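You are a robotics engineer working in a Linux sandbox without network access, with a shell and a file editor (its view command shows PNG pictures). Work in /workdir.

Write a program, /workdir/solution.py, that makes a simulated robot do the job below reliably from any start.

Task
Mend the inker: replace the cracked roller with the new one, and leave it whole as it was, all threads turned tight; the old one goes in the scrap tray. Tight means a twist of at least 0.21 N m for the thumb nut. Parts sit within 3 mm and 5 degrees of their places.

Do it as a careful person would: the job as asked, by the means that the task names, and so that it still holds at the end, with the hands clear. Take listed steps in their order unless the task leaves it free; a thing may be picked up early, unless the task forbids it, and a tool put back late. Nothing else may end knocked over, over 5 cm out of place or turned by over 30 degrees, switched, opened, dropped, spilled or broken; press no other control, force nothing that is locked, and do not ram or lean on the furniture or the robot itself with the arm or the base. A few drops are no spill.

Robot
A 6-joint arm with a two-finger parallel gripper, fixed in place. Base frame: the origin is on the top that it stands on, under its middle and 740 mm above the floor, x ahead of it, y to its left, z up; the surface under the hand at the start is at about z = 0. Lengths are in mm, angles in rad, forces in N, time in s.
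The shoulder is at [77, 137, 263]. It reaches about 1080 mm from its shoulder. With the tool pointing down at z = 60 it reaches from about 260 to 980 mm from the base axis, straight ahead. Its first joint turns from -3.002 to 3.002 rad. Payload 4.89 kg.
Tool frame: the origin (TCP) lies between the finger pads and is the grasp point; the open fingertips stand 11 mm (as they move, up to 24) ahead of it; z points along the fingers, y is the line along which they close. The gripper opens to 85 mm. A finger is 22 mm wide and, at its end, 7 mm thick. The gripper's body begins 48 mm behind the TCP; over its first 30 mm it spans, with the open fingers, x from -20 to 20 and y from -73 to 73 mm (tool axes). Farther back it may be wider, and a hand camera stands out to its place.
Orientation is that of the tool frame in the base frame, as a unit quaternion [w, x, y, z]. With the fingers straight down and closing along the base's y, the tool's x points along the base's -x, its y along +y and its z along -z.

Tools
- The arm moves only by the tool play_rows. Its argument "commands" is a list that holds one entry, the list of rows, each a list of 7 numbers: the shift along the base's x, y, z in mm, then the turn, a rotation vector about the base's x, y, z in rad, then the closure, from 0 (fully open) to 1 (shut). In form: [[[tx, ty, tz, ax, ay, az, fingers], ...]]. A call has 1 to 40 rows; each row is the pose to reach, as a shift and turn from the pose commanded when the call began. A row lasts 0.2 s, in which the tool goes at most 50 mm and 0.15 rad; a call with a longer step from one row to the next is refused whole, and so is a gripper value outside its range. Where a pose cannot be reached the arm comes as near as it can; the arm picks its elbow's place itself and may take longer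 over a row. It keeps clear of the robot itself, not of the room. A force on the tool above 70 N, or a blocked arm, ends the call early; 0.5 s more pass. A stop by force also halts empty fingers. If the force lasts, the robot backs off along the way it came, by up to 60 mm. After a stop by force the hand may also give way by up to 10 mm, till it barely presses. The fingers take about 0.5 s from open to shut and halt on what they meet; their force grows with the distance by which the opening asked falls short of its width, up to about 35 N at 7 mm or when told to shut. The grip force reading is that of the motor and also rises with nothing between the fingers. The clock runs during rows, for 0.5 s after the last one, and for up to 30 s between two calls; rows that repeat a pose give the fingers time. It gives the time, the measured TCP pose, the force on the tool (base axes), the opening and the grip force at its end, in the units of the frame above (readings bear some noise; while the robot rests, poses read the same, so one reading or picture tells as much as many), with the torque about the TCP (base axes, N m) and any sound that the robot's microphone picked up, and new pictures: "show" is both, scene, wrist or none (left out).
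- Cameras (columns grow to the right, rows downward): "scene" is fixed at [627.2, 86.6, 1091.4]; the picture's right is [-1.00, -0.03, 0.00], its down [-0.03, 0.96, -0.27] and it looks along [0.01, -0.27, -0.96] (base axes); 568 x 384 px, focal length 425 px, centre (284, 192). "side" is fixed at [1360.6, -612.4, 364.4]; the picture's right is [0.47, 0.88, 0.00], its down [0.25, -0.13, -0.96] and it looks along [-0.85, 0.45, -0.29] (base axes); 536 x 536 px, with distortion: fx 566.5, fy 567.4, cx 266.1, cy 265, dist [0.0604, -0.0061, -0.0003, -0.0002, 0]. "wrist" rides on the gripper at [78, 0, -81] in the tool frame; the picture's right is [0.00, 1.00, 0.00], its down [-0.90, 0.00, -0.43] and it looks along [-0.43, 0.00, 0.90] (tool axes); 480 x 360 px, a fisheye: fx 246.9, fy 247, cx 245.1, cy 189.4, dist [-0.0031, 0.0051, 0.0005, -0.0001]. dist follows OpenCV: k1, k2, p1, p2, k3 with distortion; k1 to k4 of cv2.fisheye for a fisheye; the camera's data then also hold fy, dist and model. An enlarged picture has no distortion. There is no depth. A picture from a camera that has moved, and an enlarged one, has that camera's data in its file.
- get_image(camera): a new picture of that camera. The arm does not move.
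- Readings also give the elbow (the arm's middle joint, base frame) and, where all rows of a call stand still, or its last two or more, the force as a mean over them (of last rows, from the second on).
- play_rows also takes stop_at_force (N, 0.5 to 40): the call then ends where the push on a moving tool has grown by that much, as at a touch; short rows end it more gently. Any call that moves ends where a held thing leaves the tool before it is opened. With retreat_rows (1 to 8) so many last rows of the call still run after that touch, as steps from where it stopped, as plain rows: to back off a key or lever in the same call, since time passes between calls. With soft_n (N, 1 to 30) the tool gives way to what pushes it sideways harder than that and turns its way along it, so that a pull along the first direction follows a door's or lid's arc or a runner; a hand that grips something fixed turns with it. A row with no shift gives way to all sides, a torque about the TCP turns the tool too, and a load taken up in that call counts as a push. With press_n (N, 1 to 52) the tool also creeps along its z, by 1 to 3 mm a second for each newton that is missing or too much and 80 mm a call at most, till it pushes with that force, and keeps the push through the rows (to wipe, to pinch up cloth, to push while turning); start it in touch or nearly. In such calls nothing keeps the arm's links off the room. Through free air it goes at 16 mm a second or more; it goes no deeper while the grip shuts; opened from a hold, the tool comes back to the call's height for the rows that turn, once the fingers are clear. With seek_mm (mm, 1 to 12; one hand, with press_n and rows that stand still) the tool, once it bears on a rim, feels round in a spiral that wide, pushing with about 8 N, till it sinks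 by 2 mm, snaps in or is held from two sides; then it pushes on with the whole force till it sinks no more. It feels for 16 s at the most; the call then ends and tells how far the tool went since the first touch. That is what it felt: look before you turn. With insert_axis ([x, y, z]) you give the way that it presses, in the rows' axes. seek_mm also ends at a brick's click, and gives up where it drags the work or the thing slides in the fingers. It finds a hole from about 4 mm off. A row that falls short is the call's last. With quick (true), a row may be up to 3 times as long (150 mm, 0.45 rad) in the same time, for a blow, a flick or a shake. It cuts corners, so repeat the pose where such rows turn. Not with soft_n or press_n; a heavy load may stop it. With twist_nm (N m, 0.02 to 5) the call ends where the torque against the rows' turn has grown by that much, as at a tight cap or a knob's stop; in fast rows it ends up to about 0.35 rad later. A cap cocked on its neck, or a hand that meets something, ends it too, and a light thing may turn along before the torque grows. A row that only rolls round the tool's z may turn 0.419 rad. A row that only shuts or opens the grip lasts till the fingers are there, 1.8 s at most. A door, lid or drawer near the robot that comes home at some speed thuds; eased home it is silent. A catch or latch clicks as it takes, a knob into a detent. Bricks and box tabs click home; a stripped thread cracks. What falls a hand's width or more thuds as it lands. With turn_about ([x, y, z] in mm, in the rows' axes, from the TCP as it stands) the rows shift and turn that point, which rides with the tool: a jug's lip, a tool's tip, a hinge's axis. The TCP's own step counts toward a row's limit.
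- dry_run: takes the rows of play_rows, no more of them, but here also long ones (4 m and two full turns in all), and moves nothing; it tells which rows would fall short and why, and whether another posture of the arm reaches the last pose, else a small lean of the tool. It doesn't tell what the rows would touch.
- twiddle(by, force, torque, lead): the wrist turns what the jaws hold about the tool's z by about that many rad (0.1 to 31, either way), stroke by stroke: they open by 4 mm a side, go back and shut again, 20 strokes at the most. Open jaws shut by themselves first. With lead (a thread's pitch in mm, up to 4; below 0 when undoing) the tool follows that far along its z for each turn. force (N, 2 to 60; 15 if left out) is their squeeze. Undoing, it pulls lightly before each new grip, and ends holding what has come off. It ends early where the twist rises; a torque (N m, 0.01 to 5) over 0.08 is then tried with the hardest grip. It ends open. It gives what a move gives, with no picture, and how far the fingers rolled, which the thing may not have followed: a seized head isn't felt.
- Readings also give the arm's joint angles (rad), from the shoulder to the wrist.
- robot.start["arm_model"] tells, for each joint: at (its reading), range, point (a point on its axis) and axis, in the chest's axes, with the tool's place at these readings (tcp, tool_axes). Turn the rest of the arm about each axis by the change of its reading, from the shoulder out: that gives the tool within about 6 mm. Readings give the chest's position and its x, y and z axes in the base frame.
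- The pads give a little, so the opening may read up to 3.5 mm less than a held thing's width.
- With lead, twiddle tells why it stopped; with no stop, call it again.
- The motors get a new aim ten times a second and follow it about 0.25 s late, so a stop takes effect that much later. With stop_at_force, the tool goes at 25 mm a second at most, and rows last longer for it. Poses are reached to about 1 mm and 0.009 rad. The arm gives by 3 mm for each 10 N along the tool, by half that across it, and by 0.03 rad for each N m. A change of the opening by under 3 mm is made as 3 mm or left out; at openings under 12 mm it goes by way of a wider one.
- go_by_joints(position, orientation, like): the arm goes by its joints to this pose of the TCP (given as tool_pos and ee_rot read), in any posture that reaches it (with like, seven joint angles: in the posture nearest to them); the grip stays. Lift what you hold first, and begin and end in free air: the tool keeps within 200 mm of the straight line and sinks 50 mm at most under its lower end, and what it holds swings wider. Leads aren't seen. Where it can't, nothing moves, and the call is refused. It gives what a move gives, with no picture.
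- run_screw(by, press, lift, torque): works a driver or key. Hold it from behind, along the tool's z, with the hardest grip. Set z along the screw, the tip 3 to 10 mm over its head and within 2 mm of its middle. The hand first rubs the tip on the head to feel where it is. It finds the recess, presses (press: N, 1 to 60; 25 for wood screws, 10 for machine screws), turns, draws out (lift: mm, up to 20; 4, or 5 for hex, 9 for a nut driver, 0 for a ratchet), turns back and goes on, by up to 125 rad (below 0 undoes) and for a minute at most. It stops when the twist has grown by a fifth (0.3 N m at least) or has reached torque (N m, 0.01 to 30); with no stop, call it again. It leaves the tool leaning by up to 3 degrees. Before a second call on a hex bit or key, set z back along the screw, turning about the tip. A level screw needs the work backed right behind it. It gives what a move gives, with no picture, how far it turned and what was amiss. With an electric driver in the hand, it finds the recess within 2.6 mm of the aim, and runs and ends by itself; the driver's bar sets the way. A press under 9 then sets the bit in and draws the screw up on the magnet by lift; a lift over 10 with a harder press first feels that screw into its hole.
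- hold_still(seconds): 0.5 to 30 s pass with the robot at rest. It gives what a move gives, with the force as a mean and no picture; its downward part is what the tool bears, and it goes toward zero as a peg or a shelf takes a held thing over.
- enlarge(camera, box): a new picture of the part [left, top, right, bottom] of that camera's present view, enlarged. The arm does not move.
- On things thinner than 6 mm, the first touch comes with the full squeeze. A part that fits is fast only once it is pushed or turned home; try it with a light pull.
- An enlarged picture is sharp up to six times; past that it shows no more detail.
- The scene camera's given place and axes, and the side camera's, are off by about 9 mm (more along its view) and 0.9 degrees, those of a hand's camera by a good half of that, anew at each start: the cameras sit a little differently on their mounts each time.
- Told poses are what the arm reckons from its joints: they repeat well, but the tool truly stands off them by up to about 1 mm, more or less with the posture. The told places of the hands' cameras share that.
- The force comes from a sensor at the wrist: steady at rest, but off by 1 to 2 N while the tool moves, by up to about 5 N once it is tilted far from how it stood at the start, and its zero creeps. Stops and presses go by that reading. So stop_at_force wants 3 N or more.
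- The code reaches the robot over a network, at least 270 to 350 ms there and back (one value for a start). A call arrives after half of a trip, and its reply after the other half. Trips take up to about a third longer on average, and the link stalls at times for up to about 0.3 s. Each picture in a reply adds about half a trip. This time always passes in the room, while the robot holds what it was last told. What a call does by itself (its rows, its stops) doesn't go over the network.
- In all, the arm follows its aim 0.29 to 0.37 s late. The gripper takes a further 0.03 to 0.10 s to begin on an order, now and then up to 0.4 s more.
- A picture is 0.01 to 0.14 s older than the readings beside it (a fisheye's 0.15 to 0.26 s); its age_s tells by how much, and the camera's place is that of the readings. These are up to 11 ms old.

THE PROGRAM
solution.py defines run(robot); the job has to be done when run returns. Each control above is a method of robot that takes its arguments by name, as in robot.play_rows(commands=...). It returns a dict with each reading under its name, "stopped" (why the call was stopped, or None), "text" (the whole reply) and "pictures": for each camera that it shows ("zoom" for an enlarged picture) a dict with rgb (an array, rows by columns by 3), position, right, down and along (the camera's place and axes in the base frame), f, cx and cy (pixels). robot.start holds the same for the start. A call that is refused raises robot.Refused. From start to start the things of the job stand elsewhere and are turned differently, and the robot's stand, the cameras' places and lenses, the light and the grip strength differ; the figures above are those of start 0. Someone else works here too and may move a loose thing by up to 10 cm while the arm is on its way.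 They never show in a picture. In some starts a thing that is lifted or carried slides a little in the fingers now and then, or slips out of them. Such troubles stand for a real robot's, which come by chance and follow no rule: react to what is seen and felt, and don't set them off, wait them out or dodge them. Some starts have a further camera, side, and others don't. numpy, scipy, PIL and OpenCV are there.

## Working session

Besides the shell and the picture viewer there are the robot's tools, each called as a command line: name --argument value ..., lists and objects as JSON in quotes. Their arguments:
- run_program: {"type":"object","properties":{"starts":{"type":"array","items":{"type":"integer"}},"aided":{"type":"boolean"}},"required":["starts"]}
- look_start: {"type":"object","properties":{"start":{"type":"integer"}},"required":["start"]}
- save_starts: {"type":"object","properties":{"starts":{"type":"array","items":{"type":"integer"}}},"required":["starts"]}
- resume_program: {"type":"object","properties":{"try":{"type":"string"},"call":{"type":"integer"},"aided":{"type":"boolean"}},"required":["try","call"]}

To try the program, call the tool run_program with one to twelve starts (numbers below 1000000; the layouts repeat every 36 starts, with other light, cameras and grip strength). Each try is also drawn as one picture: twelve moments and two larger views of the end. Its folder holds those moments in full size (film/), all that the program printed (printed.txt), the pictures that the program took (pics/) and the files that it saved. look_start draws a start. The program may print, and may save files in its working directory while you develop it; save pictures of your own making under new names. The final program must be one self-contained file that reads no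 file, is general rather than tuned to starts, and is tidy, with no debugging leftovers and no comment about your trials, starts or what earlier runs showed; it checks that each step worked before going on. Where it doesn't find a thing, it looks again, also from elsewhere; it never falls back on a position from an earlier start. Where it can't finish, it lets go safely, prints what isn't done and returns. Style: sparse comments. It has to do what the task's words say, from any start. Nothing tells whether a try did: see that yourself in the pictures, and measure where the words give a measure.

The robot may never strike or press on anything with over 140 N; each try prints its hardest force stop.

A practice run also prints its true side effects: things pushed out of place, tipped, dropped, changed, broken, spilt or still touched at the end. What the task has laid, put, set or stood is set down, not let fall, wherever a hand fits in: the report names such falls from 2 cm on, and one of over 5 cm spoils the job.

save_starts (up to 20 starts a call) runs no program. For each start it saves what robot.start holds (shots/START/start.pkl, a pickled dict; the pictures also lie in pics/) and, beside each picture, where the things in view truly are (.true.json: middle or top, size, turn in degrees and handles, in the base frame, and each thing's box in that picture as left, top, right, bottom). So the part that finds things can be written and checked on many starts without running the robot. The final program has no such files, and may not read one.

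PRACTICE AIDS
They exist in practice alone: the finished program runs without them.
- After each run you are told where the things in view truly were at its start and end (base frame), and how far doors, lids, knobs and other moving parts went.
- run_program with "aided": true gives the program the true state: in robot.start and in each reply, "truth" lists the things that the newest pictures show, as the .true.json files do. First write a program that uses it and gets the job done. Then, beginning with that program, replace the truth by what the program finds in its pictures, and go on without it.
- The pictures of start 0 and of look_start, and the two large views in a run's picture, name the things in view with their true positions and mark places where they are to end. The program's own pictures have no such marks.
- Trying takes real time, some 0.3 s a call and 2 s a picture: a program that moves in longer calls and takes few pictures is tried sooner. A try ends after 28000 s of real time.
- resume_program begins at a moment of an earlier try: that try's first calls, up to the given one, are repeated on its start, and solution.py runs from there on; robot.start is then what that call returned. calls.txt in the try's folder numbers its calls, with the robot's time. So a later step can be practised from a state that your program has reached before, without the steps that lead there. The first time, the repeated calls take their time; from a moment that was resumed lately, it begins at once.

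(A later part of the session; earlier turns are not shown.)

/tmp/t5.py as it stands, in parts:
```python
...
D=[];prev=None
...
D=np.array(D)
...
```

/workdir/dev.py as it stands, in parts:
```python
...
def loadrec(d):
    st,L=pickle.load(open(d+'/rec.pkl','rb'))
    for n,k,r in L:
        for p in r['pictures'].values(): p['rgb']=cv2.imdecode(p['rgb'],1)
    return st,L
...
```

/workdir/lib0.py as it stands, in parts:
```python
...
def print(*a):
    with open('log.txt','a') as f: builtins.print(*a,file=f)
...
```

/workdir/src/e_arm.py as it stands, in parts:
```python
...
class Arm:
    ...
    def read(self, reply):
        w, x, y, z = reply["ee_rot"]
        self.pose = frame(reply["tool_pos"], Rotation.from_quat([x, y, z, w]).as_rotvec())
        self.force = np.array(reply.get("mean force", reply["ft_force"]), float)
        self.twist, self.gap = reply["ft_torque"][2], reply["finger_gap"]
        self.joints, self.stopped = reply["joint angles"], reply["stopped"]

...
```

View /tmp/m.png

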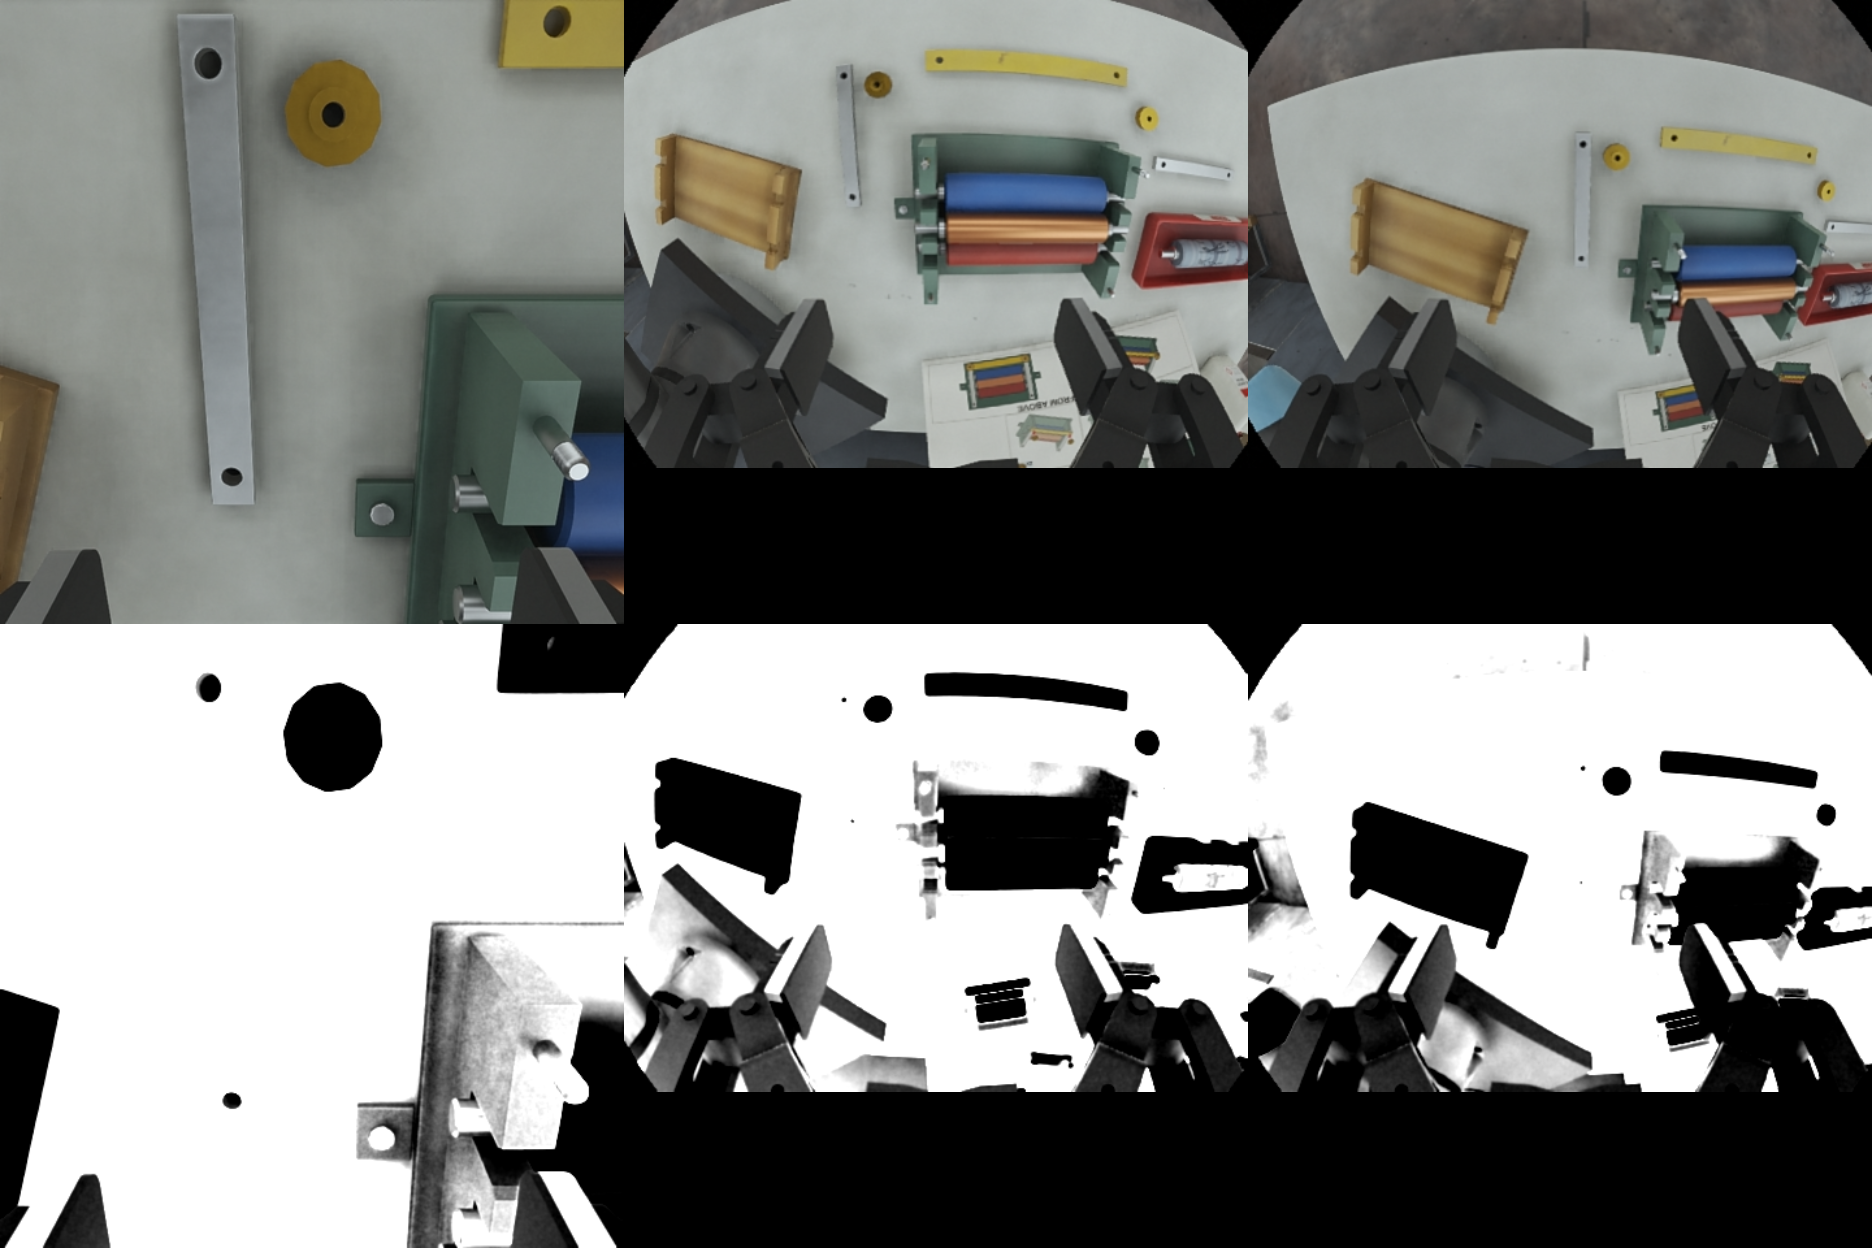

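```bash
cd /workdir && sed -i '/^import matplotlib/,$d' /tmp/t5.py && cat >> /tmp/t5.py <<'E'
print(np.sort(abs(D[abs(D[:,1])<4,2])).round(1))
x=D[abs(D[:,2])>3,2]; qs=np.arange(1.0,2.2,.0001); c=np.array([np.cos(2*np.pi*x/q).mean() for q in qs]); print(len(x),qs[c.argmax()],c.max())
for d in sorted(glob.glob('runs/009*')):
    st,L=loadrec(d); P=np.array([r['tool_pos'] for n,k,r in L if n=='play_rows' and not r['stopped']]); x=np.diff(P,axis=0).ravel(); x=x[abs(x)>3]
    c=np.array([np.cos(2*np.pi*x/q).mean() for q in qs]); print(d,len(x),qs[c.argmax()],c.max())
E
python3 /tmp/t5.py | sed -n '/=====/,$p'
```

```text
=====
[0.  0.  0.  0.  0.  0.  0.  0.  0.  0.  0.  0.  0.  0.  0.  0.  0.  0.  0.  0.  0.  0.  0.  0.  0.  0.  0.  0.  0.  0.  0.  0.  0.  0.  0.  0.  0.  0.  0.  0.  0.  0.  0.  0.  0.  0.  0.  0.  0.
 0.  0.1 0.1 0.1 0.1 0.1 0.1 0.1 0.1 0.1 0.1 0.1 0.1 0.1 0.1 0.1 0.1 0.1 0.1 0.1 0.1 0.1 0.1 0.1 0.1 0.1 0.1 0.1 0.1 0.1 0.1 0.1 0.1 0.1 0.1 0.1 0.1 0.1 0.1 0.1 0.2 0.2 0.2 0.2 0.2 0.2 0.2 0.2 0.2
 0.2 0.2 0.2 0.2 0.2 0.2 0.2 0.2 0.2 0.2 0.2 0.2 0.2 0.2 0.2 0.2 0.2 0.2 0.2 0.2 0.3 0.3 0.3 0.3 0.3 0.3 0.3 0.3 0.3 0.3 0.3 0.3 0.3 0.3 0.3 0.3 0.3 0.3 0.3 0.3 0.3 0.3 0.3 0.3 0.3 0.3 0.3 0.3 0.4
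 0.4 0.4 0.4 0.4 0.4 0.4 0.4 0.4 0.4 0.4 0.4 0.4 0.4 0.4 0.4 0.4 0.4 0.4 0.4 0.5 0.5 0.5 0.5 0.5 0.5 0.5 0.5 0.5 0.5 0.5 0.5 0.5 0.5 0.5 0.5 0.5 0.5 0.5 0.5 0.5 0.5 0.5 0.5 0.5 0.6 0.6 0.6 0.6 0.6
 0.6 0.6 0.6 0.6 0.6 0.6 0.6 0.6 0.6 0.6 0.6 0.6 0.6 0.6 0.6 0.6 0.7 0.7 0.7 0.7 0.7 0.7 0.7 0.7 0.7 0.7 0.7 0.7 0.7 0.7 0.7 0.7 0.7 0.7 0.7 0.7 0.7 0.7 0.7 0.7 0.7 0.7 0.7 0.7 0.7 0.7 0.7 0.7 0.7
 0.8 0.8 0.8 0.8 0.8 0.8 0.8 0.8 0.8 0.8 0.8 0.8 0.8 0.8 0.8 0.8 0.8 0.8 0.9 0.9 0.9 0.9 0.9 0.9 0.9 0.9 0.9 0.9 0.9 0.9 0.9 0.9 0.9 0.9 0.9 0.9 0.9 0.9 1.  1.  1.  1.  1.  1.  1.  1.  1.  1.  1.
 1.  1.  1.  1.  1.  1.  1.  1.  1.  1.  1.  1.  1.  1.  1.  1.  1.  1.  1.  1.  1.  1.1 1.1 1.1 1.1 1.1 1.1 1.1 1.1 1.1 1.1 1.1 1.2 1.2 1.2 1.2 1.2 1.2 1.3 1.3 1.3 1.3 1.3 1.3 1.3 1.3 1.4 1.4 1.4
 1.4 1.4 1.4 1.4 1.4 1.4 1.4 1.4 1.4 1.4 1.4 1.4 1.4 1.4 1.4 1.4 1.4 1.4 1.4 1.4 1.5 1.5 1.5 1.5 1.5 1.5 1.5 1.5 1.5 1.5 1.5 1.5 1.5 1.5 1.5 1.5 1.5 1.5 1.5 1.5 1.5 1.5 1.6 1.6 1.6 1.6 1.6 1.6 1.6
 1.6 1.6 1.6 1.6 1.6 1.6 1.6 1.6 1.6 1.6 1.6 1.6 1.6 1.7 1.7 1.7 1.7 1.7 1.7 1.7 1.7 1.7 1.8 1.8 1.8 1.8 1.8 1.8 1.9 1.9 1.9 1.9 2.1 2.2 2.3 2.5 2.6 2.8 2.9 3.6 3.8 4.1]
123 1.36399999999996 0.1592193493835821
runs/009_start17 17 1.962999999999894 0.5312780568006475
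runs/009_start2 20 1.790499999999913 0.3749643584693203
runs/009_start27 16 1.0316999999999965 0.6085616912414822
runs/009_start29 16 1.2383999999999737 0.5898558845998135
```

```bash
cd /workdir && cat > /tmp/t6.py <<'E'
exec(open('/workdir/dev.py').read())
st,L=loadrec('runs/012_start3')
c=np.array(st['tool_pos'][:2]); seq=[]; out=[]
for i,(n,k,r) in enumerate(L):
    if n!='play_rows': continue
    row=np.array(k['commands'][0][-1]); m=np.array(r['tool_pos'][:2]); c=c+row[:2]
    if r['stopped']: c=m
    if abs(row[:2]).max()>4 or r['stopped']:
        if len(seq)>7: out.append(seq)
        seq=[]
    seq.append((i+1,c.copy(),m,row[:2]))
for seq in out[:9]:
    for a in range(2):
        s=[q for j,q in enumerate(seq) if j==0 or q[3][a]!=0]
        if len(s)>5:
            o=np.floor(s[0][1][a]); print(s[0][0],'xy'[a],o,' '.join(f'{q[1][a]-o:.1f}>{q[2][a]-o:.1f}' for q in s))
E
python3 /tmp/t6.py
```

```text
16 x 552.0 1.0>0.9 0.7>0.5 1.1>1.5 0.5>-0.1 1.0>1.3 0.6>0.0 1.0>1.4 0.5>0.2
16 y -178.0 1.0>0.4 1.1>0.8 0.8>1.0 0.4>1.0 0.1>1.0 -0.2>-0.6 0.6>0.9 0.1>-0.5 0.9>0.9 0.5>1.0 0.2>0.3 0.6>-0.1 1.1>1.4 0.5>-0.1 0.9>1.4 0.3>-0.1 0.7>0.0 1.1>1.4 0.5>-0.2 1.0>1.1 0.6>1.1
99 x 417.0 0.3>-0.3 0.7>0.2 0.3>0.6 -0.0>-0.6 0.4>0.8 -0.0>-0.6 0.4>0.9 -0.1>-0.6 0.4>0.7 -0.0>-0.5 0.4>0.3 0.0>0.6 -0.3>0.1 0.0>-0.4 0.4>0.9 -0.2>-0.5 0.2>1.0 -0.4>-0.5 0.0>-0.5 0.5>0.8 -0.0>0.1
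99 y -42.0 0.4>0.5 0.4>0.1 0.9>0.5 0.6>1.0 0.2>1.0 -0.1>-0.7 0.7>0.8
176 y 19.0 0.2>0.3 0.9>0.7 1.4>1.7 1.1>0.6 1.5>0.7 1.8>2.2
289 x 459.0 0.2>-0.1 -0.0>0.2 -0.6>-0.4 -0.2>0.4 -0.7>-0.3 -0.2>-0.4 -0.7>-0.5 0.0>0.4
289 y -137.0 1.0>1.8 0.5>1.0 0.9>2.0 0.5>1.3 1.1>1.4 0.6>1.9 0.3>1.2 0.8>1.3
333 x 458.0 0.6>0.3 0.8>0.9 -0.5>0.2 -1.2>-1.4 -0.8>-1.3 -0.5>0.1 -1.1>-1.4 -0.7>-1.4 -0.3>0.0 -0.9>-1.7 -0.3>0.1 -0.9>-1.4 -0.5>0.0
420 x 355.0 0.1>-0.5 -1.0>-0.9 -1.5>-0.8 -2.0>-2.4 -1.5>-1.0 -1.9>-1.6 -3.0>-2.7
431 y -105.0 0.9>0.8 0.7>1.1 0.6>0.9 0.3>0.9 0.1>-0.7 0.9>1.0 0.6>0.8 0.4>0.9 0.2>-0.6 1.0>0.9 0.7>0.8 0.6>0.8 0.4>0.8
448 x 354.0 0.0>0.0 0.3>0.2 0.8>1.1 0.3>0.6 0.5>0.6 0.7>0.5 1.0>0.5 1.2>1.3
448 y -105.0 0.4>0.4 1.0>1.8 0.7>1.3 0.8>1.1 1.0>1.1 1.2>1.8 0.9>1.4
```

```bash
cd /workdir && sed -i '/^for i,n,row,e,s in rows/,$d' /tmp/t5.py && cat >> /tmp/t5.py <<'E'
k=0
for (i0,_,_,e0,s0),(i,n,row,e,s) in zip(rows,rows[1:]):
    if not s and abs(row[2])>8 and abs(row[:2]).max()<1.5 and i<520: print(i,n,np.r_[row[:3]],'before',e0[:3],'after',e[:3],L[i-1][2]['ft_force'])
E
python3 /tmp/t5.py | head -50
```

```text
17 7 [ -0.25   0.12 -19.78] before [-0.07 -0.58 -0.54] after [-0.22 -0.3   0.14] [-0.1, 0.3, 0.4]
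86 8 [ 0.  0. 12.] before [ 0.2   0.04 -0.16] after [-0.1   0.44 -0.36] [-0.5, -0.3, -0.5]
93 8 [  0.   0. -11.] before [-0.11 -0.03 -0.15] after [-0.11 -0.23 -0.05] [-0.6, 0.5, 1.2]
95 5 [ 1.28  1.31 29.94] before [-0.21 -0.23 -0.15] after [0.01 0.37 0.21] [-0.1, 0.0, 0.0]
96 2 [ 0.   0.  83.5] before [0.01 0.37 0.21] after [-0.09  0.27  0.21] [-0.3, 0.4, -0.2]
100 7 [  0.4    0.01 -19.78] before [-0.62  0.08 -0.46] after [-0.52 -0.33 -0.28] [-0.6, 0.0, 0.7]
166 8 [ 0.  0. 12.] before [ 0.64  0.07 -0.68] after [ 0.04  0.37 -0.78] [-1.1, 0.4, -0.6]
171 5 [-0.25  0.17 30.  ] before [0. 0. 0.] after [-0.35  0.03  0.1 ] [-0.7, 0.4, -0.2]
173 3 [  0.29   0.18 -26.5 ] before [-0.35  0.03  0.1 ] after [-0.14 -0.25  0.  ] [-0.7, 0.3, 0.8]
182 13 [ -0.62   0.31 -31.  ] before [ 0.1  -0.77 -0.12] after [-0.58  0.42  0.28] [0.0, -0.3, 1.1]
184 9 [ 0.  0. 26.] before [-0.58  0.32  0.68] after [-0.48  0.32 -0.02] [-0.1, 0.5, -0.6]
189 22 [  -0.2    -0.61 -109.06] before [0.01 0.35 0.4 ] after [ 0.21 -0.04 -0.24] [-0.4, 0.7, 1.1]
190 8 [  0.   0. -11.] before [ 0.21 -0.04 -0.24] after [0.21 0.26 0.16] [-0.3, 0.4, 0.4]
192 6 [-0.69  0.22 29.99] before [0.21 0.26 0.26] after [ 0.2   0.34 -0.34] [-0.1, 0.5, 0.3]
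193 3 [ 0.   0.  85.4] before [ 0.2   0.34 -0.34] after [-0.3   0.44 -0.14] [-0.8, -0.3, -0.3]
200 2 [ -0.13  -0.19 -15.2 ] before [-0.02  0.47 -0.49] after [ 0.31 -0.04 -0.29] [-0.2, -0.3, 0.6]
202 11 [  0.    0.  -27.5] before [-0.06  0.45 -0.09] after [-0.06  0.25  0.11] [-0.3, 0.0, 0.8]
204 9 [ 0.  0. 26.] before [-0.06  0.25  0.31] after [ 0.34  0.05 -0.19] [-0.7, 0.2, -0.4]
209 23 [   0.2    -0.37 -111.92] before [-0.06  0.52 -0.83] after [-0.47 -0.11 -0.31] [-0.4, 0.8, 0.2]
213 6 [ 0.17 -0.07 30.  ] before [0. 0. 0.] after [ 0.63  0.27 -0.6 ] [-0.3, 0.4, -0.4]
214 3 [ 0.   0.  89.2] before [ 0.63  0.27 -0.6 ] after [ 0.33  0.37 -0.1 ] [-0.7, 0.8, 0.6]
218 2 [  0.11  -0.21 -15.5 ] before [0.11 0.45 0.25] after [-0.1   0.75 -0.05] [-0.4, 0.3, 0.4]
221 12 [  0.   0. -29.] before [ 0.19  0.41 -0.25] after [ 0.69  0.01 -0.65] [-0.5, 0.2, 0.7]
223 9 [ 0.  0. 26.] before [ 0.69  0.01 -0.65] after [0.09 0.51 0.25] [0.1, 0.3, -0.5]
228 23 [   0.24    0.1  -113.15] before [-0.24  0.78 -0.2 ] after [ 0.03  0.08 -0.45] [-0.2, 0.4, 0.8]
232 5 [-0.19  0.01 30.  ] before [ 0.   0.  -0.1] after [-0.11  0.59 -0.2 ] [-1.0, 0.5, -0.1]
233 3 [ 0.   0.  88.8] before [-0.11  0.59 -0.2 ] after [-0.01  0.09  0.5 ] [-0.3, 0.3, 0.2]
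237 2 [ -0.03  -0.23 -14.3 ] before [-0.3   0.49 -0.54] after [-0.36  0.52  0.26] [-0.9, -0.2, 0.9]
239 12 [  0.   0. -29.] before [0.07 0.24 0.36] after [-0.03  0.34 -0.14] [-1.3, 0.1, 0.8]
243 6 [-0.05  0.11 30.  ] before [-0.1  0.1 -0.1] after [-0.15  0.09 -0.2 ] [-1.2, 0.1, 0.9]
249 2 [  0.01  -1.28 -14.73] before [-0.11  0.52 -0.08] after [-0.32  0.4   0.25] [-0.4, 0.4, 0.4]
252 12 [  0.    -0.29 -29.  ] before [ 0.42 -0.01 -0.39] after [0.72 0.08 0.11] [-1.0, 0.3, 1.1]
254 9 [ 0.  0. 26.] before [0.42 0.38 0.21] after [0.12 0.38 0.21] [-0.4, -0.2, 0.1]
259 23 [   0.11    0.66 -113.66] before [0.35 0.15 0.45] after [-0.06 -0.21 -0.19] [-0.5, 0.0, 0.3]
263 6 [ 0.33  0.46 29.99] before [0.  0.1 0. ] after [ 0.67 -0.06  0.41] [-0.5, 0.1, -0.2]
264 3 [ 0.  0. 88.] before [ 0.67 -0.06  0.41] after [-0.13  0.14  0.21] [-0.7, 0.2, 0.1]
268 2 [ -0.97   0.22 -14.72] before [ 1.02 -0.05 -0.29] after [0.09 0.23 0.13] [-0.8, -0.3, 0.7]
276 9 [ 0.  0. 26.] before [-0.2  0.1  0.3] after [ 0.  -0.2 -0.5] [-0.6, 0.3, -3.3]
281 23 [   0.14    0.26 -111.73] before [-0.07  0.09  0.11] after [-0.11 -0.67  0.23] [-0.7, 0.1, -2.8]
285 6 [-0.58  0.63 29.99] before [0.  0.1 0.1] after [ 0.08  0.47 -0.29] [-0.8, -0.2, 0.4]
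286 2 [ 0.  0. 74.] before [ 0.08  0.47 -0.29] after [-0.42  0.37 -0.19] [-0.7, 0.0, -0.5]
290 2 [ -0.23  -0.41 -15.3 ] before [-0.29  0.84 -0.12] after [ 0.25  0.45 -0.42] [-1.0, -0.1, 1.1]
302 18 [  0.    0.  -43.5] before [ 0.39  0.72 -0.62] after [ 0.79  0.62 -0.62] [-0.1, 1.2, 2.0]
304 9 [ 0.  0. 26.] before [ 0.49  0.72 -0.62] after [ 0.19  0.92 -0.32] [-0.7, -0.1, -4.0]
308 11 [  1.07  -1.25 -54.32] before [ 0.25  0.58 -0.47] after [ 0.38  0.72 -0.24] [-0.4, 0.0, -2.9]
312 21 [   0.02   -0.08 -104.69] before [ 0.32  0.92 -0.52] after [0.31 0.89 0.08] [-0.6, 0.2, -3.0]
315 6 [-0.1   0.24 30.  ] before [ 0.  -0.1  0. ] after [-0.2  -0.04 -0.1 ] [-0.8, 0.0, -0.5]
316 2 [ 0.   0.  77.4] before [-0.2  -0.04 -0.1 ] after [-0.   -0.24  0.  ] [-0.1, 0.0, 0.2]
331 9 [ 0.  0. 26.] before [-0.32 -0.05 -0.22] after [-0.22 -0.45 -0.02] [-0.6, -0.3, -3.8]
335 12 [  0.15   0.33 -56.63] before [-0.32 -0.58 -0.6 ] after [ 0.13 -0.71 -0.07] [-0.8, -0.2, -2.5]
```

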